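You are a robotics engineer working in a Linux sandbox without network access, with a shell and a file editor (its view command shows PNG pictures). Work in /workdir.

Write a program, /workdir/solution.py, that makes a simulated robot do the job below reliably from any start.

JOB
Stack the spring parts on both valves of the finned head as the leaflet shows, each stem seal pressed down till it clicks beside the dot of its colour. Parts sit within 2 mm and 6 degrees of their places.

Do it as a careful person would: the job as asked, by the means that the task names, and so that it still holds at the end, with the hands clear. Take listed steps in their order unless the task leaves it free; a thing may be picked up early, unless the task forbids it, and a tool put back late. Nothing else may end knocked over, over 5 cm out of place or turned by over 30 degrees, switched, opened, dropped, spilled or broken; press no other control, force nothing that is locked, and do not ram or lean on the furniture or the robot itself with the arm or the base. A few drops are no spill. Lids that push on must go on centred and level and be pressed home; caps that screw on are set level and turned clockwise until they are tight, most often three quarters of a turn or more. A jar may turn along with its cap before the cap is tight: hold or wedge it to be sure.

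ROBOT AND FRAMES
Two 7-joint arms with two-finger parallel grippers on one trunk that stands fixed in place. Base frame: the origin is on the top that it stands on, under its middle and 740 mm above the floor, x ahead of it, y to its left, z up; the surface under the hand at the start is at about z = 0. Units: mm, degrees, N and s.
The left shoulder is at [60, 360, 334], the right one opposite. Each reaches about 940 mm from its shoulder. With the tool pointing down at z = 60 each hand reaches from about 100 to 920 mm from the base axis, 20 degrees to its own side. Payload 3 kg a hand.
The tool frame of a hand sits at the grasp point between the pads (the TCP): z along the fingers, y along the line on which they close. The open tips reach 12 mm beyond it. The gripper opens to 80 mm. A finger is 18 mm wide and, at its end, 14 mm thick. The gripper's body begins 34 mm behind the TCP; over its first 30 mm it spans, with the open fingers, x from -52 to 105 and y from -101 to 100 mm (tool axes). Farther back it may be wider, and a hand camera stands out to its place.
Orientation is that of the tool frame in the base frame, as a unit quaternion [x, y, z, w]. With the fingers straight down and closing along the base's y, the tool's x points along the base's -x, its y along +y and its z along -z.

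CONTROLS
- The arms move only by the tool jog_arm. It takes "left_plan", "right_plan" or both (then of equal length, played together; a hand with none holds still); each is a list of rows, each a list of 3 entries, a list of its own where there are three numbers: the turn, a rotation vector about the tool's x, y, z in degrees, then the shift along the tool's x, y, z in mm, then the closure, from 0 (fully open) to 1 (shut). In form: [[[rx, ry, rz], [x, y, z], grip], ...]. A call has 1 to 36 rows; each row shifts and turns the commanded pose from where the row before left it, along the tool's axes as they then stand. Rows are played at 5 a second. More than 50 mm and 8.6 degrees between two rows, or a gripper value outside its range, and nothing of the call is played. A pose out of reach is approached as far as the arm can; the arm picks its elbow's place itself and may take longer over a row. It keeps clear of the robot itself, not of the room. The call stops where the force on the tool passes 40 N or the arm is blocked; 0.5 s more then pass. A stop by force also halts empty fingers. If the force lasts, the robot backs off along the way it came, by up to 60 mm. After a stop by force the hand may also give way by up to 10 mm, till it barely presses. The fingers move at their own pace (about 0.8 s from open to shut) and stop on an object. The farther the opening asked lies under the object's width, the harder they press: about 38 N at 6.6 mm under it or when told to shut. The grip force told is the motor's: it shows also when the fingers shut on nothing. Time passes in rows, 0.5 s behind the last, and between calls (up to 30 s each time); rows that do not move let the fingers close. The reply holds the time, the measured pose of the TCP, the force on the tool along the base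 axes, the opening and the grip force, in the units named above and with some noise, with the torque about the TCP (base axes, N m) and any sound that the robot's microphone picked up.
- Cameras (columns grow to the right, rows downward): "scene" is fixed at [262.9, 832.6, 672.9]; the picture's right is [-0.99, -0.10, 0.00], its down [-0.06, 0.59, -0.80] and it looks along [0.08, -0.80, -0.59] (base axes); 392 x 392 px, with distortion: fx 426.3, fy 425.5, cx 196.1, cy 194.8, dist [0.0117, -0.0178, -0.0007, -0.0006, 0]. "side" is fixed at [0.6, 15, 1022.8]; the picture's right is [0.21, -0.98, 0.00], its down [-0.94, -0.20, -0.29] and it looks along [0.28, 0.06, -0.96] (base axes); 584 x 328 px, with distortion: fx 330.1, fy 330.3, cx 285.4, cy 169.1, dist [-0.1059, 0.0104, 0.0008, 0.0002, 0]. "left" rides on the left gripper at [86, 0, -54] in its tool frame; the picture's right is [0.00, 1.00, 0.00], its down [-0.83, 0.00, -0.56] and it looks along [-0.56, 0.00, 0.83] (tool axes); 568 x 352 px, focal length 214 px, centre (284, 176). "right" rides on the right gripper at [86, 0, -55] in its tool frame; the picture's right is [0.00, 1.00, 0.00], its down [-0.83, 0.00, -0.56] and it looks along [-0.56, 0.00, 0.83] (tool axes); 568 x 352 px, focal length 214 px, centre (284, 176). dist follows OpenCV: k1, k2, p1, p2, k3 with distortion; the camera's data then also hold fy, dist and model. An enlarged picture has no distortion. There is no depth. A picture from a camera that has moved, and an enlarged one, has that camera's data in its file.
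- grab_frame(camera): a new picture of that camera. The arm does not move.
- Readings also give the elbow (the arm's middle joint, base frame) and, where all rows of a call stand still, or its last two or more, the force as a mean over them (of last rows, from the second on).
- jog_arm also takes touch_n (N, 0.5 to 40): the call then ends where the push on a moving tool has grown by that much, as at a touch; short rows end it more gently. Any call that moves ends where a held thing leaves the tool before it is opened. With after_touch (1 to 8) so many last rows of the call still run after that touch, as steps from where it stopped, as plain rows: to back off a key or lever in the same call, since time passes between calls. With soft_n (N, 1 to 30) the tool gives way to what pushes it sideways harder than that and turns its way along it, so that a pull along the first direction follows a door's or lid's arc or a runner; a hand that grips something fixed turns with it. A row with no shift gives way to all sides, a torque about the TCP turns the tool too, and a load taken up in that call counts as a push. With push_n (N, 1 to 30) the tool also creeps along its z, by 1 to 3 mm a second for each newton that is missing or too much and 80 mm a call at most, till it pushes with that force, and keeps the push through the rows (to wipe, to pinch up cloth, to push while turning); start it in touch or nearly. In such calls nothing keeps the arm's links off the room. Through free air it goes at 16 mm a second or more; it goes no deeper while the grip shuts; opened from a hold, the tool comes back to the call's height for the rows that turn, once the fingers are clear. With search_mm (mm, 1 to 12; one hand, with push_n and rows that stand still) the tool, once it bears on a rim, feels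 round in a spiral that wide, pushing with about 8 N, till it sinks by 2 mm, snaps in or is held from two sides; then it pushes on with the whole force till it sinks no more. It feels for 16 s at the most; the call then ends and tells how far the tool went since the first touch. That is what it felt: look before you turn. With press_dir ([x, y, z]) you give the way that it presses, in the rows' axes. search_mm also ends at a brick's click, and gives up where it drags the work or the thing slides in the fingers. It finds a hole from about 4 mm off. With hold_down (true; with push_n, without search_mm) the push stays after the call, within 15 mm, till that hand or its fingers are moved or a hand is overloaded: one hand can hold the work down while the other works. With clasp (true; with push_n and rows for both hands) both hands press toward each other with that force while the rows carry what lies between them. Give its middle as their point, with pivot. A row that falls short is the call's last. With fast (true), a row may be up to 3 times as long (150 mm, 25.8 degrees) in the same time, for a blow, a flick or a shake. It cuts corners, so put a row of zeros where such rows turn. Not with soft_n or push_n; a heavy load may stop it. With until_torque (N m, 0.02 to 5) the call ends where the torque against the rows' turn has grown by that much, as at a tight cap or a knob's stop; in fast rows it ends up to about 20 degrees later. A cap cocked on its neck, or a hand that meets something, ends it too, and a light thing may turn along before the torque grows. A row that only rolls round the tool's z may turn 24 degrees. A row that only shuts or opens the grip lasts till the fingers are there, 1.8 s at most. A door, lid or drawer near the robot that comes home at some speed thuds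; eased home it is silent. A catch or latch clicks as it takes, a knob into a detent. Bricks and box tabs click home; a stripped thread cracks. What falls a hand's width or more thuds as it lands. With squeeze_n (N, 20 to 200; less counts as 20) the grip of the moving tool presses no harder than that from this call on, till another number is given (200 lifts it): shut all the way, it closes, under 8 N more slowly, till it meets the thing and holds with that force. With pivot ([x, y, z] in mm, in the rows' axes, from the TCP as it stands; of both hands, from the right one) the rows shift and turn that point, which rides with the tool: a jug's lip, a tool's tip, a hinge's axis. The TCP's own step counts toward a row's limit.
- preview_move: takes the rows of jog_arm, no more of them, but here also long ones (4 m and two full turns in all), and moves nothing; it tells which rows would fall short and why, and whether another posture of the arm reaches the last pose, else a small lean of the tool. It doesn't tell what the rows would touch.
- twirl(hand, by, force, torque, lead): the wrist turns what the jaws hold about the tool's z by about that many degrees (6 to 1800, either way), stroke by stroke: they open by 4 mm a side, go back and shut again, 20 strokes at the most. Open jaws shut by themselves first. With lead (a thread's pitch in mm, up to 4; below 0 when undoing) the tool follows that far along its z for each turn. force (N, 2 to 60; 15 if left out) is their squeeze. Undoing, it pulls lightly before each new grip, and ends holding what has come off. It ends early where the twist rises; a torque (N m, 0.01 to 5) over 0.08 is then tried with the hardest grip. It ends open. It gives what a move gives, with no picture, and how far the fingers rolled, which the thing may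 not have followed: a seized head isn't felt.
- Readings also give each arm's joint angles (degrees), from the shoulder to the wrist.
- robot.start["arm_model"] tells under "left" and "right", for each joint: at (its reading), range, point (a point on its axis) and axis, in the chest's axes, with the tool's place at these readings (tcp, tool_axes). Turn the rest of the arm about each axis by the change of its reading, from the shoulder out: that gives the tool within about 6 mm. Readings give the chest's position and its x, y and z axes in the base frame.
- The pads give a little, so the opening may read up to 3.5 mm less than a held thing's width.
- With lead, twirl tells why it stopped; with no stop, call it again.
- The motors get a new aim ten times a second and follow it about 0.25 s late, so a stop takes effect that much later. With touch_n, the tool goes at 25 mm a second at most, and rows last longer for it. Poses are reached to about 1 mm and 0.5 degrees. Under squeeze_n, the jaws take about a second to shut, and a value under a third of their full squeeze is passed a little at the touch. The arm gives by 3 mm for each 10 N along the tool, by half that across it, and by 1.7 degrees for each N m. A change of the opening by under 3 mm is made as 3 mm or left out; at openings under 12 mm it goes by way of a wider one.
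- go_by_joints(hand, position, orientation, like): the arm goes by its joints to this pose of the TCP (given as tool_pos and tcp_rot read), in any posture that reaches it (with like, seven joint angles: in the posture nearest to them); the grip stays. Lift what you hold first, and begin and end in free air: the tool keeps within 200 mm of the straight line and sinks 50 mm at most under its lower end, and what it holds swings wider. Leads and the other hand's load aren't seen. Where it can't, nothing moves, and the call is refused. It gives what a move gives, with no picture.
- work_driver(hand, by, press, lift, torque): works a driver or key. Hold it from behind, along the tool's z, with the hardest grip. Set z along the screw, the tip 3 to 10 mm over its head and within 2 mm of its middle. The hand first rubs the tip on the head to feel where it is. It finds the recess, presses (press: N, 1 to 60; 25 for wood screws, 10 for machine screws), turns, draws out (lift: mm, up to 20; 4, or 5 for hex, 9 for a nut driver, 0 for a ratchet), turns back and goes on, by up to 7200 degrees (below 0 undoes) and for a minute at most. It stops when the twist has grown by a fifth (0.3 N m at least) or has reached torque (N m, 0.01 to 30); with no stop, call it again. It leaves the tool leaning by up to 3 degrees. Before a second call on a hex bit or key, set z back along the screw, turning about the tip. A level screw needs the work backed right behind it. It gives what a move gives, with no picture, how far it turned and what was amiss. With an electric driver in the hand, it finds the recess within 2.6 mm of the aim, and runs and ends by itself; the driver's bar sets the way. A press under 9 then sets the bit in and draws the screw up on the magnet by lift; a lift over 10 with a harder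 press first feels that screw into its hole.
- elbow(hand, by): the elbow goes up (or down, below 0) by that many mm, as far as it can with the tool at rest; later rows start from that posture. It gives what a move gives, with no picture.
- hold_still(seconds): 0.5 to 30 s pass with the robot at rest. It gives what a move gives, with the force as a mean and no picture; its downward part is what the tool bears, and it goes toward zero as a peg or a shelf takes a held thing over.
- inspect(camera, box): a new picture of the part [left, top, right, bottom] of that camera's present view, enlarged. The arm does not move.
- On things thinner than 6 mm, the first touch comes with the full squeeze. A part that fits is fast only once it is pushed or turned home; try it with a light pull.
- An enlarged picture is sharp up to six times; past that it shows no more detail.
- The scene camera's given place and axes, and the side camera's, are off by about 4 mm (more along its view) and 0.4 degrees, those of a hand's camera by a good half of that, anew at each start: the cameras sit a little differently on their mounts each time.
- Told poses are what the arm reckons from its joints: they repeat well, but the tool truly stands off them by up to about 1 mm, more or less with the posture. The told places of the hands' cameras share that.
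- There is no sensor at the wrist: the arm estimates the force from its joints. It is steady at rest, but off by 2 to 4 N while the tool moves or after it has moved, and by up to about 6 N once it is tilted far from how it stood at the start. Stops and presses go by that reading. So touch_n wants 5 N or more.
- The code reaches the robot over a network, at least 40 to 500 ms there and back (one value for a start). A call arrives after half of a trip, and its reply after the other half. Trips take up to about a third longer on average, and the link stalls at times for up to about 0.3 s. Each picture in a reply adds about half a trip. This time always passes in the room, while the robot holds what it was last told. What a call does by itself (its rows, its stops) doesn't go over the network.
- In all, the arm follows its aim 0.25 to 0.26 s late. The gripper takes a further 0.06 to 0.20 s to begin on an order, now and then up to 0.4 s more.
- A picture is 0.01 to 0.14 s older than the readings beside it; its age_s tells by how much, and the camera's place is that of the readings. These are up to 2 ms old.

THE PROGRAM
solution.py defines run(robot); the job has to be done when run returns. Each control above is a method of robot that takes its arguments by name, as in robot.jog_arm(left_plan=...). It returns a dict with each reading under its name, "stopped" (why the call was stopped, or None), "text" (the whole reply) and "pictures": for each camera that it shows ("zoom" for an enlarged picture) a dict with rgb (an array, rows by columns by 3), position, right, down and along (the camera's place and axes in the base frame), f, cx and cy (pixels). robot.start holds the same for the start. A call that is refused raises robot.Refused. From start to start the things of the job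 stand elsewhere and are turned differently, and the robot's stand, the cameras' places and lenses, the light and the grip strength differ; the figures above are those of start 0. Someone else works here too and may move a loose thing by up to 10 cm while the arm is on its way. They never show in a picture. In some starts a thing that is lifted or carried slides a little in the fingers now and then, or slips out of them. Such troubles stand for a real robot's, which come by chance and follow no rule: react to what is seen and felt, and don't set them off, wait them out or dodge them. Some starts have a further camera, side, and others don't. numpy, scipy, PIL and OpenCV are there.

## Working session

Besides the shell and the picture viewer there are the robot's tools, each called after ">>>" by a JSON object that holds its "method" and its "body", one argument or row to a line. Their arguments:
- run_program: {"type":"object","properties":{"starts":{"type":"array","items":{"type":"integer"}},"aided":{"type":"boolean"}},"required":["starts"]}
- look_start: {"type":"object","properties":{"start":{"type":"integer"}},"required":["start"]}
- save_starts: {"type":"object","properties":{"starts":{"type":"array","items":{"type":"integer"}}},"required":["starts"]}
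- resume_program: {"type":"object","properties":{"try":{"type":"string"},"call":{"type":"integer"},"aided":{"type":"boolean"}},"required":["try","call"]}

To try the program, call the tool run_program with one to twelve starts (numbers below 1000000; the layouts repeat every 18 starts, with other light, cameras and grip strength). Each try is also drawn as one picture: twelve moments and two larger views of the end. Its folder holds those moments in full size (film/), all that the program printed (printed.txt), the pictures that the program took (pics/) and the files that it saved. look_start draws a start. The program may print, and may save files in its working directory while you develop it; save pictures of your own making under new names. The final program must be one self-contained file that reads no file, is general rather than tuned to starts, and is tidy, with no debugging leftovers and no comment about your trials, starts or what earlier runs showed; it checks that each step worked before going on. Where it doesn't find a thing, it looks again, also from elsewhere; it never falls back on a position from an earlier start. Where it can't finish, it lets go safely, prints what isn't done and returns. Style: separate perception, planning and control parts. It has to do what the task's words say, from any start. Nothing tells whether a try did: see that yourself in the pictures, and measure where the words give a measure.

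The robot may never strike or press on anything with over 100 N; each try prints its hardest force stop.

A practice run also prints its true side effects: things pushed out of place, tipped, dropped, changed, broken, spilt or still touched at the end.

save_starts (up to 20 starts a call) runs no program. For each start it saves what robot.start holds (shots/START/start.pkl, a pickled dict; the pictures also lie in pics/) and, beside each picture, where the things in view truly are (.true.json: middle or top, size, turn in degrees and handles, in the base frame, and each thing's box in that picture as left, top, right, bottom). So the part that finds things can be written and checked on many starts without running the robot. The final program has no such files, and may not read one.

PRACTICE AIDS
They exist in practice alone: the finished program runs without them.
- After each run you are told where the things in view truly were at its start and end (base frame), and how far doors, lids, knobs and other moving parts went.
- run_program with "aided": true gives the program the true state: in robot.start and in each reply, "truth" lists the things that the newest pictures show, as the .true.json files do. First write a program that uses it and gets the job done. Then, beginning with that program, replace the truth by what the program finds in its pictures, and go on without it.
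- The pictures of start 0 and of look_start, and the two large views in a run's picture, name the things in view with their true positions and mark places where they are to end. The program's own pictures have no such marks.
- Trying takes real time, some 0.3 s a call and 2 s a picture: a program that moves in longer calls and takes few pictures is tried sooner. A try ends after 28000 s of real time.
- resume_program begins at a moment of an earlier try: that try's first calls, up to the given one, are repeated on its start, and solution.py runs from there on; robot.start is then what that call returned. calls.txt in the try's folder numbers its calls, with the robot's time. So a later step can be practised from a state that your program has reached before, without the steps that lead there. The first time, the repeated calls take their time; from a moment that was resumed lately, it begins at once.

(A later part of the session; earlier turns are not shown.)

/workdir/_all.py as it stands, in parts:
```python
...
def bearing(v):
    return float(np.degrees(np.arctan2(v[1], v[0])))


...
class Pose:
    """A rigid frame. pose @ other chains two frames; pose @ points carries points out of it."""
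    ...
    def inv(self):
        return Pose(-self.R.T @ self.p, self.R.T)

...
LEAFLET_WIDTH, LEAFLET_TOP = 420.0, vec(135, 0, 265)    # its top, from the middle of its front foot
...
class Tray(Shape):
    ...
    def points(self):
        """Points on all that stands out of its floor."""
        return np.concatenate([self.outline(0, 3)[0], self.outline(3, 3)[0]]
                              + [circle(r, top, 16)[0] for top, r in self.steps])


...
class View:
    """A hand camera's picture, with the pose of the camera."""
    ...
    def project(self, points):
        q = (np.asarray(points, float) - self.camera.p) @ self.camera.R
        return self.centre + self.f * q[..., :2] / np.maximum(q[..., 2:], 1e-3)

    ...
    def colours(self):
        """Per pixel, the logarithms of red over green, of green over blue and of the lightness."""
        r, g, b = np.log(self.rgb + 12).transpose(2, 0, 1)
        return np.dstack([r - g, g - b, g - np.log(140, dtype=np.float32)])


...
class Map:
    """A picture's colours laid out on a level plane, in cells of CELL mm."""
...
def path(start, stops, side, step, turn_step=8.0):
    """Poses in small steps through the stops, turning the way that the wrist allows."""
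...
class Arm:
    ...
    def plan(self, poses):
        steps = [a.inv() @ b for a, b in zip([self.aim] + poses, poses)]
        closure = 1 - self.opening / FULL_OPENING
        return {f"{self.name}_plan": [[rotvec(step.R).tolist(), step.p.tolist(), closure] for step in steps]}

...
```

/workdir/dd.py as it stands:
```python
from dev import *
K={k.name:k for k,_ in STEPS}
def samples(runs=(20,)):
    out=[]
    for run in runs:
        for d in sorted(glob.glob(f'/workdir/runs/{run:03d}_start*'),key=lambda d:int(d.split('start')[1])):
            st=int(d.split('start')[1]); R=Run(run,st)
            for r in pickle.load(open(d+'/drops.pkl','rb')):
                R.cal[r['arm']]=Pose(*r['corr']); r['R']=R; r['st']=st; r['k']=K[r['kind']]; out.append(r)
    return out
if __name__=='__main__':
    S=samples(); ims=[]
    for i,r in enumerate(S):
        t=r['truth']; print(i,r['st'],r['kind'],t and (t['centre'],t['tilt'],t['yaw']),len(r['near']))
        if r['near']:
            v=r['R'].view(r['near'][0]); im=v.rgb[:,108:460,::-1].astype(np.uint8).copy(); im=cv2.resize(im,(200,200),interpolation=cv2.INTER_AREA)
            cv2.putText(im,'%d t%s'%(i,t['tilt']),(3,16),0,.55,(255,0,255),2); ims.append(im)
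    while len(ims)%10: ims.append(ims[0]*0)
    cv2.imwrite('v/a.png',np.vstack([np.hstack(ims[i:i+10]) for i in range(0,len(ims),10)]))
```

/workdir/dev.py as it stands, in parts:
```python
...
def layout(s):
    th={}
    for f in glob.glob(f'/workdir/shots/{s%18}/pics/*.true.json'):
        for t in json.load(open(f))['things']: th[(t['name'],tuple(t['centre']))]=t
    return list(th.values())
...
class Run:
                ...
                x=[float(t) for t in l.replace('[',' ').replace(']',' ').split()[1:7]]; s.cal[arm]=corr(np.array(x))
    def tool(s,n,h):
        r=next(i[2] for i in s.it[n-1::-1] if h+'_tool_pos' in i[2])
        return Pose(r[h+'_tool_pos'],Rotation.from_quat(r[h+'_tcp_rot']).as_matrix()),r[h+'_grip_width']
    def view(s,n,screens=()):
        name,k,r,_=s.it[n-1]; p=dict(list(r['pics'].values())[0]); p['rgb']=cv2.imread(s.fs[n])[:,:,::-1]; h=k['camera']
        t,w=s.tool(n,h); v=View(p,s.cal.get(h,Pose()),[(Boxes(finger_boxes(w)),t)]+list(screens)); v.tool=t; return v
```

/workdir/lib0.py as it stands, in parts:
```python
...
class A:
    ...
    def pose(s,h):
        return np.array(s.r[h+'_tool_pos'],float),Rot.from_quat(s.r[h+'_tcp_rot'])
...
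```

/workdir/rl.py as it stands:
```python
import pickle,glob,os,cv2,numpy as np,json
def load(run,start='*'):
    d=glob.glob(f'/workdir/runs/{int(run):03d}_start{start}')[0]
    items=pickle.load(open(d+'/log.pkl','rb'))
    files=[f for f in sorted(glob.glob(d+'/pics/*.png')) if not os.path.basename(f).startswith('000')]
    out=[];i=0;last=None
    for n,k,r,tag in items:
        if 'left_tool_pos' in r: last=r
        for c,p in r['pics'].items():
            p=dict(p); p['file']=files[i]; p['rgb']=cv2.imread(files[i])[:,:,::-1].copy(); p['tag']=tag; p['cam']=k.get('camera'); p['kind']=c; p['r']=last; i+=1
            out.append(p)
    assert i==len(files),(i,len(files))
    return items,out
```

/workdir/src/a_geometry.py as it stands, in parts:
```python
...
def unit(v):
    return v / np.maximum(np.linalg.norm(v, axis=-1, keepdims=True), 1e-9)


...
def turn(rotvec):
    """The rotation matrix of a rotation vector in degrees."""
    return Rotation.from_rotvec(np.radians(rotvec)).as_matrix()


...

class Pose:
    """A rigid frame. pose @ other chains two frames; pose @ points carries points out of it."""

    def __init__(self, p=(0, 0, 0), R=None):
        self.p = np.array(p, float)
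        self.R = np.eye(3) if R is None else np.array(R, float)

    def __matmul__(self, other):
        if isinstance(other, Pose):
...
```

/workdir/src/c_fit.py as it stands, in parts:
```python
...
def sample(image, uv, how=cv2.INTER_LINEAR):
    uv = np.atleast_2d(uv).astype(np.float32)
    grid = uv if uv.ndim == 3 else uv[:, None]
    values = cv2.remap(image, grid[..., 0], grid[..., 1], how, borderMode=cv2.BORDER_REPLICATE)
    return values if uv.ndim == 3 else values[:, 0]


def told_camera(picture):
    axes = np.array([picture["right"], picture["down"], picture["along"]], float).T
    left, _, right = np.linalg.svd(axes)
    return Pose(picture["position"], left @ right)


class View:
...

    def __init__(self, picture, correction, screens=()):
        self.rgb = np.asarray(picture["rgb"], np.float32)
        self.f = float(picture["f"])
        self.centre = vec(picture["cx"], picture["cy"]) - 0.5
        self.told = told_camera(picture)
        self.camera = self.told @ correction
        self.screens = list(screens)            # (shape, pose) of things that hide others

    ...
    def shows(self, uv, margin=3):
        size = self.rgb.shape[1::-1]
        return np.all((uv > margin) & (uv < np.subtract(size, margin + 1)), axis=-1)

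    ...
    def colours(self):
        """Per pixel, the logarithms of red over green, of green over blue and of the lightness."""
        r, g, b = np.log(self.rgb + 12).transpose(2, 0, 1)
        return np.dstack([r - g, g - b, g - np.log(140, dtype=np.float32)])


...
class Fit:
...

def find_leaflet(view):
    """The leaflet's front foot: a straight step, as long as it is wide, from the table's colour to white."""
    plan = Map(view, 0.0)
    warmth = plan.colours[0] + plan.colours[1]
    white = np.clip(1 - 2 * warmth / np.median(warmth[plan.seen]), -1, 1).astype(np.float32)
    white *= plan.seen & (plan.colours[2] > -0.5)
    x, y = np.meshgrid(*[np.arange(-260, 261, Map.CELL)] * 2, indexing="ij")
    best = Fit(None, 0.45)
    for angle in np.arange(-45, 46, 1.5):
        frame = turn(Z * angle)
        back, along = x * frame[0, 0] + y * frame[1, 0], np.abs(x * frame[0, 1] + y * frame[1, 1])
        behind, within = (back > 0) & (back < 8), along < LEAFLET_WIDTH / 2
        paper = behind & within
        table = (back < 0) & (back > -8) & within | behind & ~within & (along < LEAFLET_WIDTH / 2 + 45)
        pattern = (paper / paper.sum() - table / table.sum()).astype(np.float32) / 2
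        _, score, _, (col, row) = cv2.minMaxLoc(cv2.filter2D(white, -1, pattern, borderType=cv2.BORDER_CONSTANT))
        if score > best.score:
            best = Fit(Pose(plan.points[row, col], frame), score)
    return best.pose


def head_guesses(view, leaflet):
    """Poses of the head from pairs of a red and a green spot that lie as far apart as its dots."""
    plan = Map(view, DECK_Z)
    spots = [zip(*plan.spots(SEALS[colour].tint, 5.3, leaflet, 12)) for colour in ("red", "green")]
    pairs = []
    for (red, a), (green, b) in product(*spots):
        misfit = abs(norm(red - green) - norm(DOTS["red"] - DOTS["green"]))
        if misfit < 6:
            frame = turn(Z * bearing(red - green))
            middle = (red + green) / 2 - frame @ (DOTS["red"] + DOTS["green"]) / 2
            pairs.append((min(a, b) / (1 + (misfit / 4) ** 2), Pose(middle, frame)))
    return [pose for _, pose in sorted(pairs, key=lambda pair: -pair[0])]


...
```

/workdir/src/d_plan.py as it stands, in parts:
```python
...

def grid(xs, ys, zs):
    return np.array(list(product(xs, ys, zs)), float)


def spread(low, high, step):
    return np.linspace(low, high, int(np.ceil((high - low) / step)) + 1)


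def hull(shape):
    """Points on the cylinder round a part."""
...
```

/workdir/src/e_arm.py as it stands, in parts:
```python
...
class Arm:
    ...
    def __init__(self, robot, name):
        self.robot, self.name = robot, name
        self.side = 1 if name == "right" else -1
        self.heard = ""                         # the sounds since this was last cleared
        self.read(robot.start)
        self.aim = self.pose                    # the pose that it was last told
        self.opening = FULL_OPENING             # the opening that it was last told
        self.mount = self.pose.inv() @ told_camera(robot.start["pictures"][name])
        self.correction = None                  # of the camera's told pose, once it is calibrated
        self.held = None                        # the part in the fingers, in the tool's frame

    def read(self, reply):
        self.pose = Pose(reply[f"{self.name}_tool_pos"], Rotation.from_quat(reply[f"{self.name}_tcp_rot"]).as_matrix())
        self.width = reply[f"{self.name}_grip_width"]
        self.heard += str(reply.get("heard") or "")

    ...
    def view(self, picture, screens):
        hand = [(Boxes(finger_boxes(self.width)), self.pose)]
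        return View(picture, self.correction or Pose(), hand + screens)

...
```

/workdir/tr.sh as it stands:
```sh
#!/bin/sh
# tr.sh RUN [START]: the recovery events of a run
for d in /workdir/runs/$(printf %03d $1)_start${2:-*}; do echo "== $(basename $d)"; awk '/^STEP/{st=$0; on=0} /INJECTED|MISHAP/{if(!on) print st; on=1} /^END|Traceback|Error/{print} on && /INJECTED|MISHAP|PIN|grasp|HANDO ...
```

View /workdir/v/a.png

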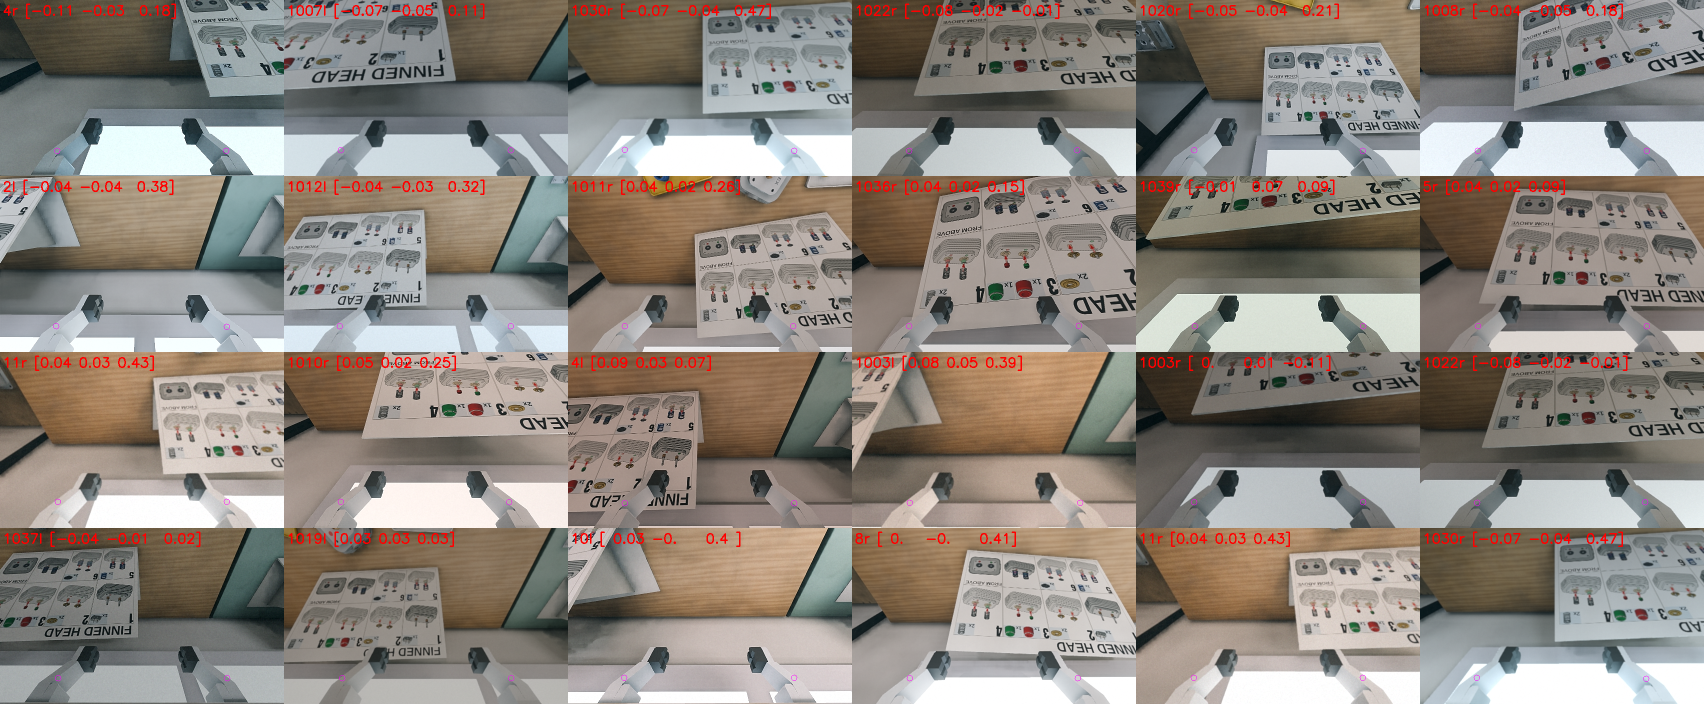

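```bash
cd /workdir; cat > t_w2.py <<'E'
from dev import *
def links(v,tool):
    uv=v.project(tool@np.array([(9,y,-18) for y in (-58,58)]))
    return np.median(np.concatenate([v.colours[int(u[1])-4:int(u[1])+5,int(u[0])-4:int(u[0])+5].reshape(-1,3) for u in uv]),0)
rows=[]
for run in (17,19,22,23):
  for d in sorted(glob.glob(f'runs/{run:03d}_start*')):
    s=int(d.split('start')[1])
    if not os.path.exists(f'shots/{s}'): continue
    try: r=Run(run,s)
    except Exception as e: print(d,e); continue
    st=pickle.load(open(f'shots/{s}/start.pkl','rb'))
    for h in ('left','right'):
        ns=[i+1 for i,it in enumerate(r.it) if it[0]=='grab_frame' and it[1]['camera']==h][:1]
        tool=Pose(st[h+'_tool_pos'],Rotation.from_quat(st[h+'_tcp_rot']).as_matrix())
        w=links(View(st['pictures'][h],Pose()),tool)
        for n in ns:
            v=r.view(n); plan=Map(v,0.0); m=plan.seen&(plan.points[...,0]<420)&(np.abs(plan.points[...,1])<350)
            t=np.array([np.median(c[m]) for c in plan.colours])
            w2=links(v,v.tool) if r.tool(n,h)[1]>78 else w*np.nan
            print(run,s,h[0],w,w2,t,t-w); rows.append((*t,*(t-w),*(t-w2)))
print(np.nanmean(rows,0),np.nanstd(rows,0))
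E
python t_w2.py
```

```text
17 0 r [-0.03 -0.01  0.1 ] [-0.01 -0.01  0.26] [ 0.17  0.26 -0.06] [ 0.19  0.26 -0.15]
17 3 l [-0.01  0.01  0.21] [0.01 0.01 0.34] [0.17 0.25 0.03] [ 0.17  0.24 -0.17]
17 3 r [ 0.   -0.02  0.34] [ 0.01 -0.02  0.35] [0.16 0.21 0.11] [ 0.16  0.22 -0.24]
17 4 l [0.09 0.03 0.07] [0.09 0.03 0.11] [ 0.26  0.28 -0.17] [ 0.17  0.25 -0.24]
17 4 r [-0.11 -0.03  0.18] [-0.11 -0.06  0.28] [ 0.07  0.21 -0.08] [ 0.17  0.24 -0.25]
17 5 l [0.01 0.   0.24] [ 0.01 -0.01  0.27] [0.18 0.23 0.01] [ 0.17  0.23 -0.23]
17 5 r [0.04 0.02 0.09] [0.03 0.01 0.19] [ 0.21  0.26 -0.09] [ 0.17  0.24 -0.17]
17 6 l [-0.01  0.02  0.15] [-0.01  0.01  0.19] [ 0.14  0.24 -0.05] [ 0.16  0.23 -0.2 ]
17 6 r [ 0.01 -0.01  0.34] [-0.01 -0.01  0.22] [ 0.16  0.23 -0.05] [ 0.15  0.23 -0.38]
17 7 l [-0.01  0.01  0.07] [-0.02 -0.01  0.15] [ 0.16  0.26 -0.12] [ 0.18  0.26 -0.19]
17 7 r [-0.01  0.03  0.32] [-0.02  0.02  0.29] [0.15 0.28 0.  ] [ 0.16  0.25 -0.32]
17 8 r [ 0.   -0.    0.41] [-0.   -0.01  0.47] [0.15 0.2  0.2 ] [ 0.15  0.2  -0.22]
17 9 l [-0.03  0.    0.04] [-0.02 -0.01  0.22] [ 0.15  0.23 -0.06] [ 0.17  0.23 -0.1 ]
17 9 r [0.02 0.   0.26] [ 0.01 -0.01  0.35] [0.15 0.19 0.07] [ 0.14  0.19 -0.19]
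19 0 l [-0.01 -0.02  0.34] [-0.01 -0.02  0.31] [0.15 0.21 0.04] [ 0.16  0.22 -0.3 ]
19 0 r [-0.03 -0.01  0.1 ] [-0.01 -0.01  0.28] [ 0.17  0.26 -0.06] [ 0.19  0.26 -0.15]
19 10 l [ 0.03 -0.    0.4 ] [ 0.02 -0.01  0.37] [0.16 0.19 0.16] [ 0.13  0.19 -0.24]
19 10 r [0.   0.01 0.37] [-0.    0.    0.32] [0.13 0.21 0.13] [ 0.13  0.2  -0.24]
19 11 l [0.03 0.01 0.29] [0.02 0.   0.35] [0.18 0.22 0.15] [ 0.15  0.21 -0.14]
19 11 r [0.04 0.03 0.43] [0.03 0.02 0.33] [0.19 0.23 0.06] [ 0.15  0.2  -0.37]
19 12 l [0.02 0.02 0.11] [0.04 0.02 0.26] [0.21 0.25 0.01] [ 0.18  0.24 -0.11]
19 12 r [ 0.02 -0.01  0.09] [ 0.   -0.03  0.26] [ 0.17  0.21 -0.04] [ 0.15  0.22 -0.12]
19 13 l [ 0.   -0.01  0.36] [ 0.   -0.01  0.28] [0.16 0.21 0.07] [ 0.16  0.22 -0.28]
19 13 r [-0.03 -0.02  0.1 ] [-0.01 -0.01  0.25] [ 0.17  0.25 -0.04] [ 0.2   0.26 -0.13]
19 14 l [-0.02 -0.02  0.15] [-0.02 -0.03  0.09] [ 0.16  0.23 -0.24] [ 0.18  0.25 -0.39]
19 14 r [0.02 0.01 0.15] [0.02 0.   0.35] [ 0.2   0.26 -0.03] [ 0.18  0.25 -0.18]
19 15 l [ 0.   -0.01  0.12] [ 0.01 -0.01  0.28] [ 0.17  0.22 -0.01] [ 0.17  0.22 -0.13]
19 15 r [-0.02 -0.05  0.17] [-0.01 -0.05  0.32] [0.15 0.17 0.12] [ 0.18  0.22 -0.05]
19 16 l [-0.02 -0.01  0.25] [-0.03 -0.02  0.25] [0.13 0.18 0.04] [ 0.15  0.19 -0.21]
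19 16 r [-0.02 -0.03  0.27] [-0.03 -0.04  0.25] [0.12 0.16 0.06] [ 0.14  0.19 -0.21]
19 17 l [-0.03  0.    0.06] [-0.01 -0.01  0.18] [ 0.15  0.24 -0.07] [ 0.18  0.24 -0.14]
19 17 r [-0.01  0.01  0.16] [-0.02 -0.01  0.28] [0.13 0.22 0.01] [ 0.14  0.21 -0.15]
19 8 l [0.04 0.01 0.23] [0.06 0.01 0.3 ] [0.22 0.22 0.11] [ 0.18  0.22 -0.13]
19 8 r [ 0.   -0.    0.41] [-0.01 -0.01  0.49] [0.15 0.2  0.2 ] [ 0.15  0.2  -0.22]
19 9 l [-0.03  0.    0.04] [-0.02 -0.01  0.29] [0.15 0.23 0.01] [ 0.17  0.23 -0.02]
19 9 r [0.02 0.   0.26] [ 0.01 -0.01  0.34] [0.15 0.19 0.07] [ 0.14  0.19 -0.19]
22 0 l [-0.01 -0.02  0.34] [-0.01 -0.02  0.36] [0.15 0.21 0.11] [ 0.16  0.22 -0.23]
22 0 r [-0.03 -0.01  0.1 ] [-0.01 -0.01  0.28] [ 0.17  0.26 -0.06] [ 0.19  0.26 -0.15]
22 2 l [-0.04 -0.04  0.38] [-0.04 -0.04  0.43] [0.11 0.17 0.16] [ 0.15  0.21 -0.21]
22 2 r [ 0.   -0.02  0.13] [ 0.02 -0.01  0.2 ] [ 0.18  0.21 -0.07] [ 0.18  0.23 -0.2 ]
22 5 l [0.01 0.   0.24] [ 0.   -0.01  0.37] [0.18 0.23 0.13] [ 0.17  0.23 -0.11]
22 5 r [0.04 0.02 0.09] [0.03 0.01 0.21] [ 0.21  0.26 -0.1 ] [ 0.17  0.24 -0.19]
23 0 l [-0.01 -0.02  0.34] [-0.01 -0.02  0.37] [0.15 0.21 0.11] [ 0.16  0.22 -0.23]
23 0 r [-0.03 -0.01  0.1 ] [-0.01 -0.01  0.28] [ 0.17  0.26 -0.06] [ 0.19  0.26 -0.15]
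23 1 l [-0.02 -0.01  0.12] [-0.01 -0.01  0.29] [ 0.17  0.22 -0.01] [ 0.19  0.24 -0.13]
23 1 r [-0.01 -0.06  0.31] [-0.01 -0.06  0.29] [ 0.17  0.17 -0.02] [ 0.17  0.23 -0.33]
23 3 l [-0.01  0.01  0.21] [0.   0.01 0.26] [ 0.17  0.25 -0.01] [ 0.17  0.24 -0.22]
23 3 r [ 0.   -0.02  0.34] [ 0.01 -0.02  0.35] [0.16 0.21 0.1 ] [ 0.16  0.22 -0.24]
23 4 l [0.09 0.03 0.07] [0.09 0.03 0.11] [ 0.26  0.28 -0.16] [ 0.17  0.25 -0.23]
23 4 r [-0.11 -0.03  0.18] [-0.11 -0.06  0.32] [ 0.07  0.21 -0.05] [ 0.17  0.24 -0.23]
[ 0.16  0.22  0.01  0.17  0.23 -0.2   0.16  0.23 -0.27] [0.03 0.03 0.1  0.02 0.02 0.08 0.01 0.02 0.04]
```

```bash
cd /workdir; grep -l -i "slipped" runs/0{09,16,17,19,22}_*/{trace,printed}.txt 2>/dev/null; for f in runs/0{16,17,19,22}_*/printed.txt; do echo "$f: $(grep -i -E 'again|giving|slip' $f | head -5 | tr '\n' ';' | cut -c1-300)"; done; ./tr.sh 22 5
```

```text
runs/016_start2/trace.txt
runs/016_start2/printed.txt
runs/017_start5/trace.txt
runs/017_start5/printed.txt
runs/019_start16/trace.txt
runs/019_start16/printed.txt
runs/022_start5/trace.txt
runs/022_start5/printed.txt
runs/016_start0/printed.txt: the head can't be seen from enough sides: looking again;the head can't be seen from enough sides: looking again;the head can't be seen from enough sides: looking again;the head can't be seen from enough sides: looking again;the head can't be seen from enough sides: looking again;
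runs/016_start1/printed.txt: the spring seat can't be seen in the fingers: looking again;the inner spring can't be seen in the fingers: looking again;the inner spring can't be seen in the fingers: looking again;
runs/016_start2/printed.txt: the spring seat slipped out of the fingers: looking again;the spring seat can't be found: looking again;the spring seat can't be found: looking again;the spring seat can't be found: looking again;the spring seat can't be found: looking again;
runs/017_start0/printed.txt: the head can't be seen from enough sides: looking again;the head can't be seen from enough sides: looking again;Giving up: the head can't be seen from enough sides. Not done: spring seat by the red dot, spring seat by the green dot, red stem seal by the red dot, green stem seal by the green dot, inn
runs/017_start3/printed.txt: 
runs/017_start4/printed.txt: no spring retainer is known: looking again;
runs/017_start5/printed.txt: the spring seat isn't where it was: looking again;the outer spring slipped out of the fingers: looking again;the outer spring can't be found: looking again;Giving up: the outer spring can't be found. Not done: outer spring by the green dot, spring retainer by the red dot, spring retainer by the gree
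runs/017_start6/printed.txt: there is no way to the valve for the inner spring: looking again;
runs/017_start7/printed.txt: 
runs/017_start8/printed.txt: the head isn't where it was: looking again;the head isn't where it was: looking again;Giving up: the head isn't where it was. Not done: spring seat by the red dot, spring seat by the green dot, red stem seal by the red dot, green stem seal by the green dot, inner spring by the red dot, inner spring 
runs/017_start9/printed.txt: there is no way to the valve for the spring seat: looking again;the right hand was stopped on its way: looking again;there is no way to the valve for the spring retainer: looking again;there is no way to the valve for the spring retainer: looking again;Giving up: there is no way to the valve for the
runs/019_start0/printed.txt: 
runs/019_start10/printed.txt: 
runs/019_start11/printed.txt: 
runs/019_start12/printed.txt: 
runs/019_start13/printed.txt: 
runs/019_start14/printed.txt: 
runs/019_start15/printed.txt: 
runs/019_start16/printed.txt: the inner spring slipped out of the fingers: looking again;
runs/019_start17/printed.txt: 
runs/019_start20/printed.txt: 
runs/019_start8/printed.txt: 
runs/019_start9/printed.txt: 
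runs/022_start0/printed.txt: Looking again: the spring seat isn't seen in its place;Looking again: the spring seat can't be seen in the right hand;Looking again: the spring seat can't be seen in the right hand;Looking again: the spring seat can't be seen in the right hand;Looking again: the spring seat can't be seen in the righ
runs/022_start2/printed.txt: 
runs/022_start5/printed.txt: Looking again: the spring seat slipped out of the fingers;Looking again: the outer spring slipped out of the fingers;Looking again: the spring retainer slipped out of the fingers;
== 022_start5
STEP seat green #106 t [144.3]
!! MISHAP #115 the seat slipped out of the fingers
 #134 PIN seat OK s 0.50 t 0.14 [272.19 153.9 15.6 ] lean 0.7 px 4.7
 grasp #138 right [272.19 153.9 23.6 ] yaw 105 tilt 0 open 12 inhand [0. 0. 8.] slant 0 bite 2.5
STEP outer green #301 t [451.5]
!! MISHAP #310 the outer slipped out of the fingers
 #330 PIN outer OK s 0.69 t 0.43 [ 250.21 -257.83 25. ] lean 0.4 px 3.7
 grasp #334 left [ 250.21 -257.83 37. ] yaw -135 tilt 0 open 12 inhand [ 0. 0. 12.] slant 0 bite 19.2
STEP retainer green #392 t [599.6]
!! MISHAP #403 the retainer slipped out of the fingers
 #422 PIN retainer OK s 0.60 t 0.38 [273.87 245.28 10.01] lean 1.0 px 4.9
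 grasp #426 right [273.87 245.28 20.01] yaw 120 tilt 0 open 12 inhand [ 0. 0. 10.] slant 0 bite 2.5
END real 470 s cpu 33 s #449
```

```bash
cd /workdir; cat t_g.py; cat t_e.py; ls runs/020_start0; sed -n 1,40p runs/020_start0/printed.txt | cut -c1-200
```

```text
from dd import *
import time
from multiprocessing import Pool
S=samples(); pins=pickle.load(open('pins.pkl','rb'))
def scene_of(r,i):
    sc=Scene(); sc.head=Pose(*r['head']); sc.leaflet=Pose(*r['leaflet']); k=r['k']
    h=[x for x in r['all'] if x['name']=='finned head']
    if h and norm(np.array(h[0]['centre'])[:2]-sc.head.p[:2])>5: sc.head=Pose((*h[0]['centre'][:2],58),turn(Z*h[0]['yaw']))
    order=[kk for kk,_ in STEPS]
    sc.loose=[Part(K[n],Pose(p,R)) for n,p,R in r['loose'] if order.index(K[n])>=order.index(k)]
    for tr,nm,f in ((TRAYS[0],'seal tray',180),(TRAYS[1],'spring tray',0)):
        t=[x for q in S if q['st']==r['st'] for x in q['all'] if x['name']==nm]
        if t: sc.trays[tr]=Pose((*t[0]['centre'][:2],0),turn(Z*(t[0]['yaw']+f)))
    part=Part(k,Pose(*pins[i][:2])); sc.loose=[q for q in sc.loose if norm(q.pose.p-part.pose.p)>8]; sc.loose.append(part); return sc,part
def one(i):
    r=S[i]
    sc,part=scene_of(r,i); t=time.time(); o=[]
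    for side in ((1,-1) if r['arm']=='right' else (-1,1)):
        g=grasps(sc,part,side)
        if not g: o.append('NONE'); continue
        h=g[0].held
        o.append('%2d %s th%3.0f lean%2.0f op%d at%s b%.1f cr%.0f'%(len(g),'stack' if is_stackable(h) else 'pass ' if is_passable(h) else 'down%d'%resting_slant(h),slant(h),norm(tilt_of(g[0].tool)),g[0].opening-2*part.kind.shape.radius+.1,h.pose.p[::2].round().astype(int),bite(h),crowding(g[0],[sc.obstacles(part),sc.tray_points()],side)))
        break
    return ' '.join([str(i),r['kind'][-8:],'%3d'%part.pose.lean,' | '.join(o),'%.1fs'%(time.time()-t)])
if __name__=='__main__':
    with Pool(2) as p: print('\n'.join(p.map(one,sorted(pins))))
from dd import *
import time,sys
from multiprocessing import Pool
cv2.setNumThreads(1)
S=samples()
def one(i):
    r=S[i]; t=r['truth']; k=r['k']
    if len(r['near'])<2: return None
    scr=[(K[n].shape,Pose(p,R)) for n,p,R in r['loose']]
    vs=[r['R'].view(n,scr) for n in r['near']]; t0=time.time()
    spot=r['aim'].copy(); spot[2]=k.stock_z
    spot=spot+ (np.array(t['centre'])-vs[0].camera.p)*0
    f=pin_down(k.shape,spot,vs); c=np.array(t['centre'])
    lean=f.pose.lean; 
    if isinstance(k.shape,Coil): lean=min(lean,180-lean)
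    e=norm(f.pose.p-c); bad=e>1.6 or abs(lean-t['tilt'])>5
    im=np.hstack([cv2.resize(overlay(v,[(k.shape,f.pose)],1,k.shape.extent+5),(200,200),interpolation=cv2.INTER_AREA) for v in vs]); cv2.putText(im,str(i),(3,16),0,.55,(0,0,255),2)
    return bad,'%d %s s %.2f tint %.2f err %s lean %.0f/%d %.1fs'%(i,k.name,f.score,np.mean([tint_of(k,f.pose,v) for v in vs]),(f.pose.p-c).round(1),lean,t['tilt'],time.time()-t0),im,f
if __name__=='__main__':
    with Pool(os.cpu_count()) as p: out=p.map(one,range(len(S)))
    pickle.dump({i:(o[3].pose.p,o[3].pose.R,o[0]) for i,o in enumerate(out) if o},open('pins.pkl','wb'))
    ims=[]
    for o in out:
        if o and (o[0] or len(sys.argv)>1): print('BAD' if o[0] else '   ',o[1])
        if o and o[0]: ims.append(o[2])
    print(sum(bool(o and o[0]) for o in out),'bad of',sum(bool(o) for o in out),'least good score',min(o[3].score for o in out if o and not o[0]))
    if ims:
        while len(ims)%4: ims.append(ims[0]*0)
        cv2.imwrite('v/a.png',np.vstack([np.hstack(ims[i:i+4]) for i in range(0,len(ims),4)]))
calls.txt
drops.pkl
film
film.png
fits.pkl
log.pkl
pics
printed.txt
solution.py
trace.txt
```

```bash
cd /workdir; cat dd.py t_f.py; python - <<'E'
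from dd import *
S=samples()
print(S[0].keys())
for i,r in enumerate(S):
    t=r['truth']; print(i,r['st'],r['kind'][-8:],np.round(t['centre']).astype(int),t['tilt'],end=' | ' if i%3!=2 else '\n')
E
```

```text
from dev import *
K={k.name:k for k,_ in STEPS}
def samples(runs=(20,)):
    out=[]
    for run in runs:
        for d in sorted(glob.glob(f'/workdir/runs/{run:03d}_start*'),key=lambda d:int(d.split('start')[1])):
            st=int(d.split('start')[1]); R=Run(run,st)
            for r in pickle.load(open(d+'/drops.pkl','rb')):
                R.cal[r['arm']]=Pose(*r['corr']); r['R']=R; r['st']=st; r['k']=K[r['kind']]; out.append(r)
    return out
if __name__=='__main__':
    S=samples(); ims=[]
    for i,r in enumerate(S):
        t=r['truth']; print(i,r['st'],r['kind'],t and (t['centre'],t['tilt'],t['yaw']),len(r['near']))
        if r['near']:
            v=r['R'].view(r['near'][0]); im=v.rgb[:,108:460,::-1].astype(np.uint8).copy(); im=cv2.resize(im,(200,200),interpolation=cv2.INTER_AREA)
            cv2.putText(im,'%d t%s'%(i,t['tilt']),(3,16),0,.55,(255,0,255),2); ims.append(im)
    while len(ims)%10: ims.append(ims[0]*0)
    cv2.imwrite('v/a.png',np.vstack([np.hstack(ims[i:i+10]) for i in range(0,len(ims),10)]))
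from dd import *
from multiprocessing import Pool
cv2.setNumThreads(1)
S=samples(); pins=pickle.load(open('pins.pkl','rb'))
def ev(shape,pose,vs): 
    s=np.concatenate([support(shape,pose,v) for v in vs]); return 'n%4d a%.2f e%5.0f'%(len(s),s.mean(),(s-.3).sum())
def both(k,pose,vs):
    over=pose.flipped().shifted(pose.axis*k.shape.wall.sum()); o=refine(k.shape,over,vs,over,leeway(2,6))
    return 'lean %3.0f '%pose.lean+ev(k.shape,pose,vs)+' | %3.0f '%o.lean+ev(k.shape,o,vs)
for i,r in enumerate(S):
    k=r['k']
    if i in pins and not k.shape.reversible:
        scr=[(K[n].shape,Pose(p,R)) for n,p,R in r['loose']]
        print(i,k.name[-8:],both(k,Pose(*pins[i][:2]),[r['R'].view(n,scr) for n in r['near']]))
R=Run(22,0); h=Pose((193.27,26.42,58),turn(Z*162.3)); vs=[R.view(n,[(HEAD,h)]) for n in (144,148)]
f=[x for x in R.fits if x[0]==148][0]; print(both(SEAT,Pose(f[2],f[3]),vs))
dict_keys(['kind', 'frm', 'far', 'near', 'truth', 'aim', 'all', 'arm', 'corr', 'loose', 'head', 'leaflet', 'R', 'st', 'k'])
0 0 ing seat [211 176  13] 20 | 1 0 tem seal [262 229  11] 0 | 2 0 retainer [222 315  16] 0
3 0 tem seal [223 244  11] 0 | 4 0 retainer [269 270  12] 22 | 5 1 retainer [272 265  16] 0
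6 1 ing seat [276 150  16] 32 | 7 1 ing seat [315 101   3] 0 | 8 1 tem seal [245 194  11] 178
9 1 retainer [323 224  11] 21 | 10 1 r spring [ 279 -260   20] 90 | 11 1 r spring [ 290 -110   11] 90
12 1 r spring [ 321 -262   20] 90 | 13 3 ing seat [324   9   6] 158 | 14 3 tem seal [273 110  11] 0
15 3 retainer [333 124  15] 48 | 16 3 retainer [277 124  12] 24 | 17 3 tem seal [327 107  16] 48
18 3 ing seat [282  50  16] 34 | 19 3 r spring [ 336 -319   25] 0 | 20 3 r spring [ 325 -292   23] 0
21 3 r spring [ 303 -394   20] 90 | 22 4 tem seal [247 218  14] 28 | 23 4 retainer [327 265  16] 0
24 4 tem seal [309 183  12] 114 | 25 4 ing seat [271 154  16] 0 | 26 4 ing seat [323 147  16] 34
27 4 r spring [ 305 -194   18] 81 | 28 4 r spring [ 341 -196   16] 90 | 29 4 r spring [ 220 -175   15] 90
30 4 r spring [ 360 -214   20] 90 | 31 7 tem seal [255  32  14] 28 | 32 7 retainer [275 100  12] 36
33 7 tem seal [327 110  15] 16 | 34 7 retainer [321 149  10] 8 | 35 7 ing seat [325  48  16] 35
36 7 r spring [ 255 -318   25] 0 | 37 7 r spring [ 312 -309   25] 0 | 38 8 ing seat [270 146  16] 34
39 8 ing seat [327 156  17] 11 | 40 8 tem seal [271 209  15] 17 | 41 8 tem seal [295 136  12] 114
42 8 retainer [354 264  13] 11 | 43 8 r spring [ 309 -181   23] 0 | 44 8 r spring [ 305 -251   25] 0
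45 8 r spring [ 331 -172   19] 78 | 46 8 r spring [ 361 -250   20] 0 | 47 10 tem seal [299  98   7] 90
48 10 tem seal [223 211  11] 0 | 49 10 retainer [279 265  16] 0 | 50 10 retainer [231 234  10] 0
51 10 ing seat [278 157  17] 11 | 52 10 ing seat [244 129  12] 17 | 53 10 r spring [ 527 -648 -725] 90
54 10 r spring [ 291 -182   16] 90 | 55 10 r spring [ 240 -207   16] 90 | 56 10 r spring [ 241 -251   25] 0
57 14 ing seat [210 152   3] 0 | 58 14 tem seal [186  57   6] 0 | 59 14 tem seal [250 206  11] 0
60 14 retainer [210 203  13] 39 | 61 14 ing seat [284 205  17] 10 | 62 14 retainer [353 317   5] 0
```

```bash
cd /workdir; cp -r src src_v2; python - <<'E'
import re
def sub(f,a,b,n=1):
    s=open(f).read(); assert s.count(a)>=1,(f,a); assert n!=1 or s.count(a)==1,(f,a,s.count(a)); open(f,'w').write(s.replace(a,b))
c='src/c_fit.py'
sub(c,'''    def __init__(self, picture, correction, screens=()):
        self.rgb = np.asarray(picture["rgb"], np.float32)
''','''    def __init__(self, picture, correction=Pose(), cast=(0, 0), screens=()):
        self.rgb = np.asarray(picture["rgb"], np.float32)
        self.cast = cast                        # the colour that white things have
''')
sub(c,'''        return np.dstack([r - g, g - b, g - np.log(140, dtype=np.float32)])
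''','''        return np.dstack([r - g - self.cast[0], g - b - self.cast[1], g - np.log(140)]).astype(np.float32)


def colour_cast(view, tool, opening):
    """The colour of the white links behind the fingers."""
    patches = [(9, side * (opening / 2 + 18) + y, z - 18) for side, y, z in product((-1, 1), range(-2, 3), range(-2, 3))]
    return np.median(sample(view.colours, view.project(tool @ patches)), 0)[:2]
''')
e='src/e_arm.py'
sub(e,'''        self.mount = self.pose.inv() @ told_camera(robot.start["pictures"][name])
''','''        first = View(robot.start["pictures"][name])
        self.mount = self.pose.inv() @ first.told
        self.cast = colour_cast(first, self.pose, self.width)
''')
sub(e,"View(picture, self.correction or Pose(), hand + screens)","View(picture, self.correction or Pose(), self.cast, hand + screens)")
sub('dev.py',"v=View(p,s.cal.get(h,Pose()),[(Boxes","v=View(p,s.cal.get(h,Pose()),s.cast(h),[(Boxes")
sub('dev.py',"    def tool(s,n,h):","""    def cast(s,h):
        f=glob.glob(s.d+f'/pics/000_{h}.png') or glob.glob(f"/workdir/shots/{s.d.split('start')[1]}/pics/000_{h}.png")
        r,g,b=np.log(cv2.imread(f[0])[:,:,::-1].astype(np.float32)+12).transpose(2,0,1)
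        c=np.dstack([r-g,g-b]); return np.median(np.concatenate([c[296:305,x-4:x+5].reshape(-1,2) for x in (114,453)]),0)
    def tool(s,n,h):""")
E
cat > t_l.py <<'E'
from dev import *
from multiprocessing import Pool
cv2.setNumThreads(1)
import sys
def score(view):
    g=dict(globals()); out=[]
    F=Fit
    class Fit2(F):
        def __init__(s,p,sc): F.__init__(s,p,sc if p is not None else 0.0); out.append(s)
    globals()['Fit']=Fit2
    try: find_leaflet(view)
    finally: globals()['Fit']=F
    return out[-1]
def one(a):
    run,s=a; o=[]
    try: r=Run(run,s)
    except Exception: return o
    seen=set()
    tl=[t for t in layout(s) if 'leaflet' in t['name']]
    for i,it in enumerate(r.it):
        if it[0]=='grab_frame':
            h=it[1]['camera']; key=(h,*np.round(r.tool(i+1,h)[0].p/30).astype(int))
            if key in seen: continue
            seen.add(key); f=score(r.view(i+1)); o.append((run,s,h[0],i+1,r.tool(i+1,h)[0].p.round(),round(f.score,2),f.pose.p,bearing(f.pose.R[:,0])))
    return o
if __name__=='__main__':
    A=[(run,int(d.split('start')[1])) for run in (19,22,23) for d in sorted(glob.glob(f'runs/{run:03d}_start*'))]
    with Pool(2) as p: R=p.map(one,A)
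    for o in R:
        if o: print(o[0][:2],' | '.join('%s %.2f %d,%d %.0f'%(x[2],x[5],*x[6][:2],x[7]) for x in o))
E
python t_l.py
```

```text
multiprocessing.pool.RemoteTraceback: 
"""
Traceback (most recent call last):
  File "/workdir/t_l.py", line 24, in one
    seen.add(key); f=score(r.view(i+1)); o.append((run,s,h[0],i+1,r.tool(i+1,h)[0].p.round(),round(f.score,2),f.pose.p,bearing(f.pose.R[:,0])))
                     ~~~~~^^^^^^^^^^^^^
  File "/workdir/t_l.py", line 13, in score
    return out[-1]
           ~~~^^^^
IndexError: list index out of range
"""

The above exception was the direct cause of the following exception:

Traceback (most recent call last):
  File "/workdir/t_l.py", line 28, in <module>
    with Pool(2) as p: R=p.map(one,A)
                         ~~~~~^^^^^^^
IndexError: list index out of range
```

```bash
cd /workdir; sed -i "s/^from dev import \*/from dev import *\nimport dev/; s/globals()\['Fit'\]=/dev.Fit=/" t_l.py; python t_l.py
```

```text
(19, 0) r 0.52 426,68 16 | l 0.63 426,70 16
(19, 10) r 0.65 436,-92 9 | l 0.70 436,-94 9
(19, 11) r 0.65 466,54 3 | l 0.62 466,58 3
(19, 12) r 0.62 476,-226 3 | l 0.57 474,-226 3
(19, 13) r 0.63 382,-96 6 | l 0.70 384,-94 6
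(19, 14) r 0.57 420,98 3 | l 0.45 188,152 0
(19, 15) r 0.55 444,-62 -3 | l 0.57 444,-66 -3
(19, 16) r 0.72 478,56 0 | l 0.68 476,52 0
(19, 17) r 0.70 400,-104 3 | l 0.56 400,-100 3
(19, 20) r 0.44 236,100 0 | r 0.47 234,96 0 | r 0.38 236,146 0 | r 0.50 234,144 0 | r 0.51 454,-66 2 | l 0.57 454,-56 2
(19, 8) r 0.63 470,-16 -4 | l 0.61 472,-6 -4
(19, 9) r 0.70 446,-104 4 | l 0.60 446,-104 4
(22, 0) l 0.63 428,64 16 | r 0.52 426,70 16
(22, 2) l 0.65 454,-48 2 | r 0.55 452,-52 2
(22, 5) l 0.65 472,-90 -2 | r 0.58 472,-82 -2
(23, 0) l 0.63 426,70 16 | r 0.52 426,70 16 | l 0.64 426,68 16 | l 0.62 426,70 16 | l 0.65 426,66 16 | l 0.52 412,118 16
(23, 1) l 0.52 466,-62 15 | r 0.56 466,-60 15 | l 0.57 468,-68 15 | l 0.54 464,-54 15 | l 0.61 466,-64 15 | l 0.48 468,-66 15
(23, 3) l 0.60 466,-80 9 | r 0.59 468,-82 9 | r 0.65 474,-80 7 | r 0.58 474,-68 7
(23, 4) l 0.48 480,74 3 | l 0.49 480,74 3 | l 0.51 480,74 3 | l 0.57 480,70 3 | l 0.40 472,78 2 | r 0.53 480,72 3
```

```bash
cd /workdir; python - <<'E'
s=open('src/c_fit.py').read()
a=s.index('def find_leaflet(view):'); b=s.index('def head_guesses')
new='''def leaflet_scores(view, table, frame, feet, margin):
    """For each place of the leaflet's foot: is the table's colour before it and beside it, and none on it?"""
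    def share(ups, alongs):
        points = np.array([max(up, 0) * unit(LEAFLET_TOP) + min(up, 0) * X + along * Y for up in ups for along in alongs])
        uv = view.project(feet[:, None] + points @ frame.T)
        seen = view.shows(uv)
        cols, rows = np.rint(uv * seen[..., None]).astype(int).transpose(2, 0, 1)
        return np.sum(table[rows, cols] * seen, 1) / np.maximum(seen.sum(1), len(points) / 2)

    half = LEAFLET_WIDTH / 2
    across = np.linspace(margin - half, half - margin, 21)
    ends = share([margin, 20], [-half - margin, half + margin])
    return share([-margin], across) + ends - 2 * share([margin, 40, 80], across) - share([20, 40], across[::20])


def find_leaflet(view):
    """The pose of the leaflet's front foot, or None."""
    plan = Map(view, 0.0)
    warmth = view.colours[..., 0] + view.colours[..., 1]
    table = np.clip(4 * warmth / np.median((plan.colours[0] + plan.colours[1])[plan.seen]) - 2, 0, 1)
    feet, angles = plan.points[::4, ::8].reshape(-1, 3), np.arange(-45, 46, 3)
    for margin in (12, 6, 3):
        scores = np.array([leaflet_scores(view, table, turn(Z * angle), feet, margin) for angle in angles])
        row, col = np.unravel_index(scores.argmax(), scores.shape)
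        steps = np.linspace(-1, 1, 9) * margin
        best = Fit(Pose(feet[col], turn(Z * angles[row])), scores[row, col])
        feet, angles = best.pose.p + grid(steps, steps, [0]), angles[row] + steps / 4
    return best.pose if best.score > 1.2 else None


'''
open('src/c_fit.py','w').write(s[:a]+new+s[b:])
s=open('src/d_plan.py').read()
g='''def grid(xs, ys, zs):
    return np.array(list(product(xs, ys, zs)), float)


def spread(low, high, step):
    return np.linspace(low, high, int(np.ceil((high - low) / step)) + 1)


'''
assert g in s; open('src/d_plan.py','w').write(s.replace(g,''))
s=open('src/a_geometry.py').read(); open('src/a_geometry.py','w').write(s.replace('class Pose:',g+'class Pose:'))
E
sed -i 's/F.__init__(s,p,sc if p is not None else 0.0)/F.__init__(s,p,sc)/' t_l.py
sed -i "s/if o: print(o\[0\]\[:2\],/if o: print(o[0][:2],[(np.round(t['centre'][:2]).astype(int),t['yaw']) for t in layout(o[0][1]) if 'leaflet' in t['name']][:1],/" t_l.py; time python t_l.py
```

```text
(19, 0) [(array([516,  94]), -73.0)] r 1.92 426,66 17 | l 1.71 425,66 17
(19, 10) [(array([528, -74]), -81.0)] r 1.77 433,-88 9 | l 1.94 434,-88 8
(19, 11) [(array([561,  57]), -87.0)] r 1.85 464,54 3 | l 1.87 464,56 3
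(19, 12) [(array([ 569, -214]), -88.0)] r 1.92 474,-214 2 | l 1.94 471,-216 3
(19, 13) [(array([477, -84]), -84.0)] r 1.97 381,-95 6 | l 1.97 383,-96 6
(19, 14) [(array([515,  98]), -87.0)] r 1.83 420,89 4 | l 1.83 417,91 4
(19, 15) [(array([539, -65]), -93.0)] r 1.91 442,-60 -3 | l 1.90 442,-62 -3
(19, 16) [(array([572,  51]), -89.0)] r 1.97 477,51 0 | l 1.95 475,47 1
(19, 17) [(array([495, -97]), -87.0)] r 1.97 399,-104 3 | l 1.88 400,-102 3
(19, 20) [(array([548, -49]), -88.0)] r 1.79 450,-54 2 | r 1.79 450,-53 1 | r 1.88 452,-53 2 | r 1.91 450,-54 2 | r 1.68 452,-53 1 | l 1.85 450,-52 2
(19, 8) [(array([564, -18]), -94.0)] r 1.79 468,-14 -4 | l 1.76 469,-14 -4
(19, 9) [(array([541, -98]), -86.0)] r 1.95 445,-105 4 | l 1.79 444,-105 4
(22, 0) [(array([516,  94]), -73.0)] l 1.69 426,64 17 | r 1.89 426,66 17
(22, 2) [(array([548, -49]), -88.0)] l 1.94 453,-52 2 | r 1.89 452,-53 2
(22, 5) [(array([565, -86]), -92.0)] l 1.77 469,-86 -2 | r 1.88 469,-83 -2
(23, 0) [(array([516,  94]), -73.0)] l 1.70 425,66 17 | r 1.81 426,66 17 | l 1.85 425,66 16 | l 1.83 425,66 18 | l 1.72 425,63 18 | l 1.38 408,66 11
(23, 1) [(array([556, -34]), -75.0)] l 1.70 464,-57 15 | r 1.69 463,-54 14 | l 1.84 463,-56 14 | l 1.76 235,316 -1 | l 1.91 463,-57 15 | l 1.68 464,-57 14
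(23, 3) [(array([561, -68]), -80.0)] l 1.92 465,-82 9 | r 1.94 467,-83 9 | r 1.89 472,-72 7 | r 1.70 474,-74 7
(23, 4) [(array([574,  79]), -87.0)] l 1.91 477,73 3 | l 1.94 479,73 3 | l 1.94 598,418 -45 | l 1.95 478,73 3 | l 1.90 479,73 4 | r 1.92 477,72 3
real	0m52.009s
user	1m18.073s
sys	0m10.658s
```

```bash
cd /workdir; python - <<'E'
s=open('src/c_fit.py').read()
a='''        return np.sum(table[rows, cols] * seen, 1) / np.maximum(seen.sum(1), len(points) / 2)
'''
b='''        return np.where(seen, table[rows, cols], 0.5).mean(1)
'''
assert a in s; open('src/c_fit.py','w').write(s.replace(a,b))
E
python t_l.py; python - <<'E'
from dev import *
import dev
# the best score when the true leaflet is painted over with wood
for run,s in ((19,20),(19,14),(23,1),(23,4),(19,12),(19,0)):
    r=Run(run,s); n=[i+1 for i,it in enumerate(r.it) if it[0]=='grab_frame'][0]; v=r.view(n); L=find_leaflet(v)
    q=v.project(L@np.array([(-10,-230,0),(-10,230,0),(135,230,265),(135,-230,265)])); v=r.view(n)
    cv2.fillPoly(v.rgb,[q.astype(np.int32)],tuple(float(x) for x in np.median(v.rgb[60:200].reshape(-1,3),0)))
    out=[]; F=dev.Fit
    class F2(F):
        def __init__(s,p,sc): F.__init__(s,p,sc); out.append(s)
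    dev.Fit=F2; find_leaflet(v); dev.Fit=F; print(out[-1].score,out[-1].pose.p)
E
```

```text
(19, 0) [(array([516,  94]), -73.0)] r 1.92 426,66 17 | l 1.71 425,66 17
(19, 10) [(array([528, -74]), -81.0)] r 1.77 433,-88 9 | l 1.94 434,-88 8
(19, 11) [(array([561,  57]), -87.0)] r 1.85 464,54 3 | l 1.87 464,56 3
(19, 12) [(array([ 569, -214]), -88.0)] r 1.92 474,-214 2 | l 1.94 471,-216 3
(19, 13) [(array([477, -84]), -84.0)] r 1.97 381,-95 6 | l 1.97 383,-96 6
(19, 14) [(array([515,  98]), -87.0)] r 1.83 420,89 4 | l 1.83 417,91 4
(19, 15) [(array([539, -65]), -93.0)] r 1.91 442,-60 -3 | l 1.90 442,-62 -3
(19, 16) [(array([572,  51]), -89.0)] r 1.97 477,51 0 | l 1.95 475,47 1
(19, 17) [(array([495, -97]), -87.0)] r 1.97 399,-104 3 | l 1.88 400,-102 3
(19, 20) [(array([548, -49]), -88.0)] r 1.79 450,-54 2 | r 1.79 450,-53 1 | r 1.88 452,-53 2 | r 1.91 450,-54 2 | r 1.68 452,-53 1 | l 1.85 450,-52 2
(19, 8) [(array([564, -18]), -94.0)] r 1.79 468,-14 -4 | l 1.76 469,-14 -4
(19, 9) [(array([541, -98]), -86.0)] r 1.95 445,-105 4 | l 1.79 444,-105 4
(22, 0) [(array([516,  94]), -73.0)] l 1.69 426,64 17 | r 1.89 426,66 17
(22, 2) [(array([548, -49]), -88.0)] l 1.94 453,-52 2 | r 1.89 452,-53 2
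(22, 5) [(array([565, -86]), -92.0)] l 1.77 469,-86 -2 | r 1.88 469,-83 -2
(23, 0) [(array([516,  94]), -73.0)] l 1.70 425,66 17 | r 1.81 426,66 17 | l 1.85 425,66 16 | l 1.83 425,66 18 | l 1.72 425,63 18 | l 1.38 408,66 11
(23, 1) [(array([556, -34]), -75.0)] l 1.70 464,-57 15 | r 1.69 463,-54 14 | l 1.84 463,-56 14 | l 1.46 550,280 -46 | l 1.91 463,-57 15 | l 1.68 464,-57 14
(23, 3) [(array([561, -68]), -80.0)] l 1.92 465,-82 9 | r 1.94 467,-83 9 | r 1.89 472,-72 7 | r 1.70 474,-74 7
(23, 4) [(array([574,  79]), -87.0)] l 1.91 477,73 3 | l 1.94 479,73 3 | l 1.95 479,75 3 | l 1.95 478,73 3 | l 1.90 479,73 4 | r 1.92 477,72 3
0.9937589 [643. 393.   0.]
0.8282403 [ 642.  -374.5    0. ]
0.86417055 [652. 404.   0.]
1.0242391 [ 644. -392.    0.]
0.9753426 [658.  377.5   0. ]
0.85290015 [ 648.5 -393.5    0. ]
```

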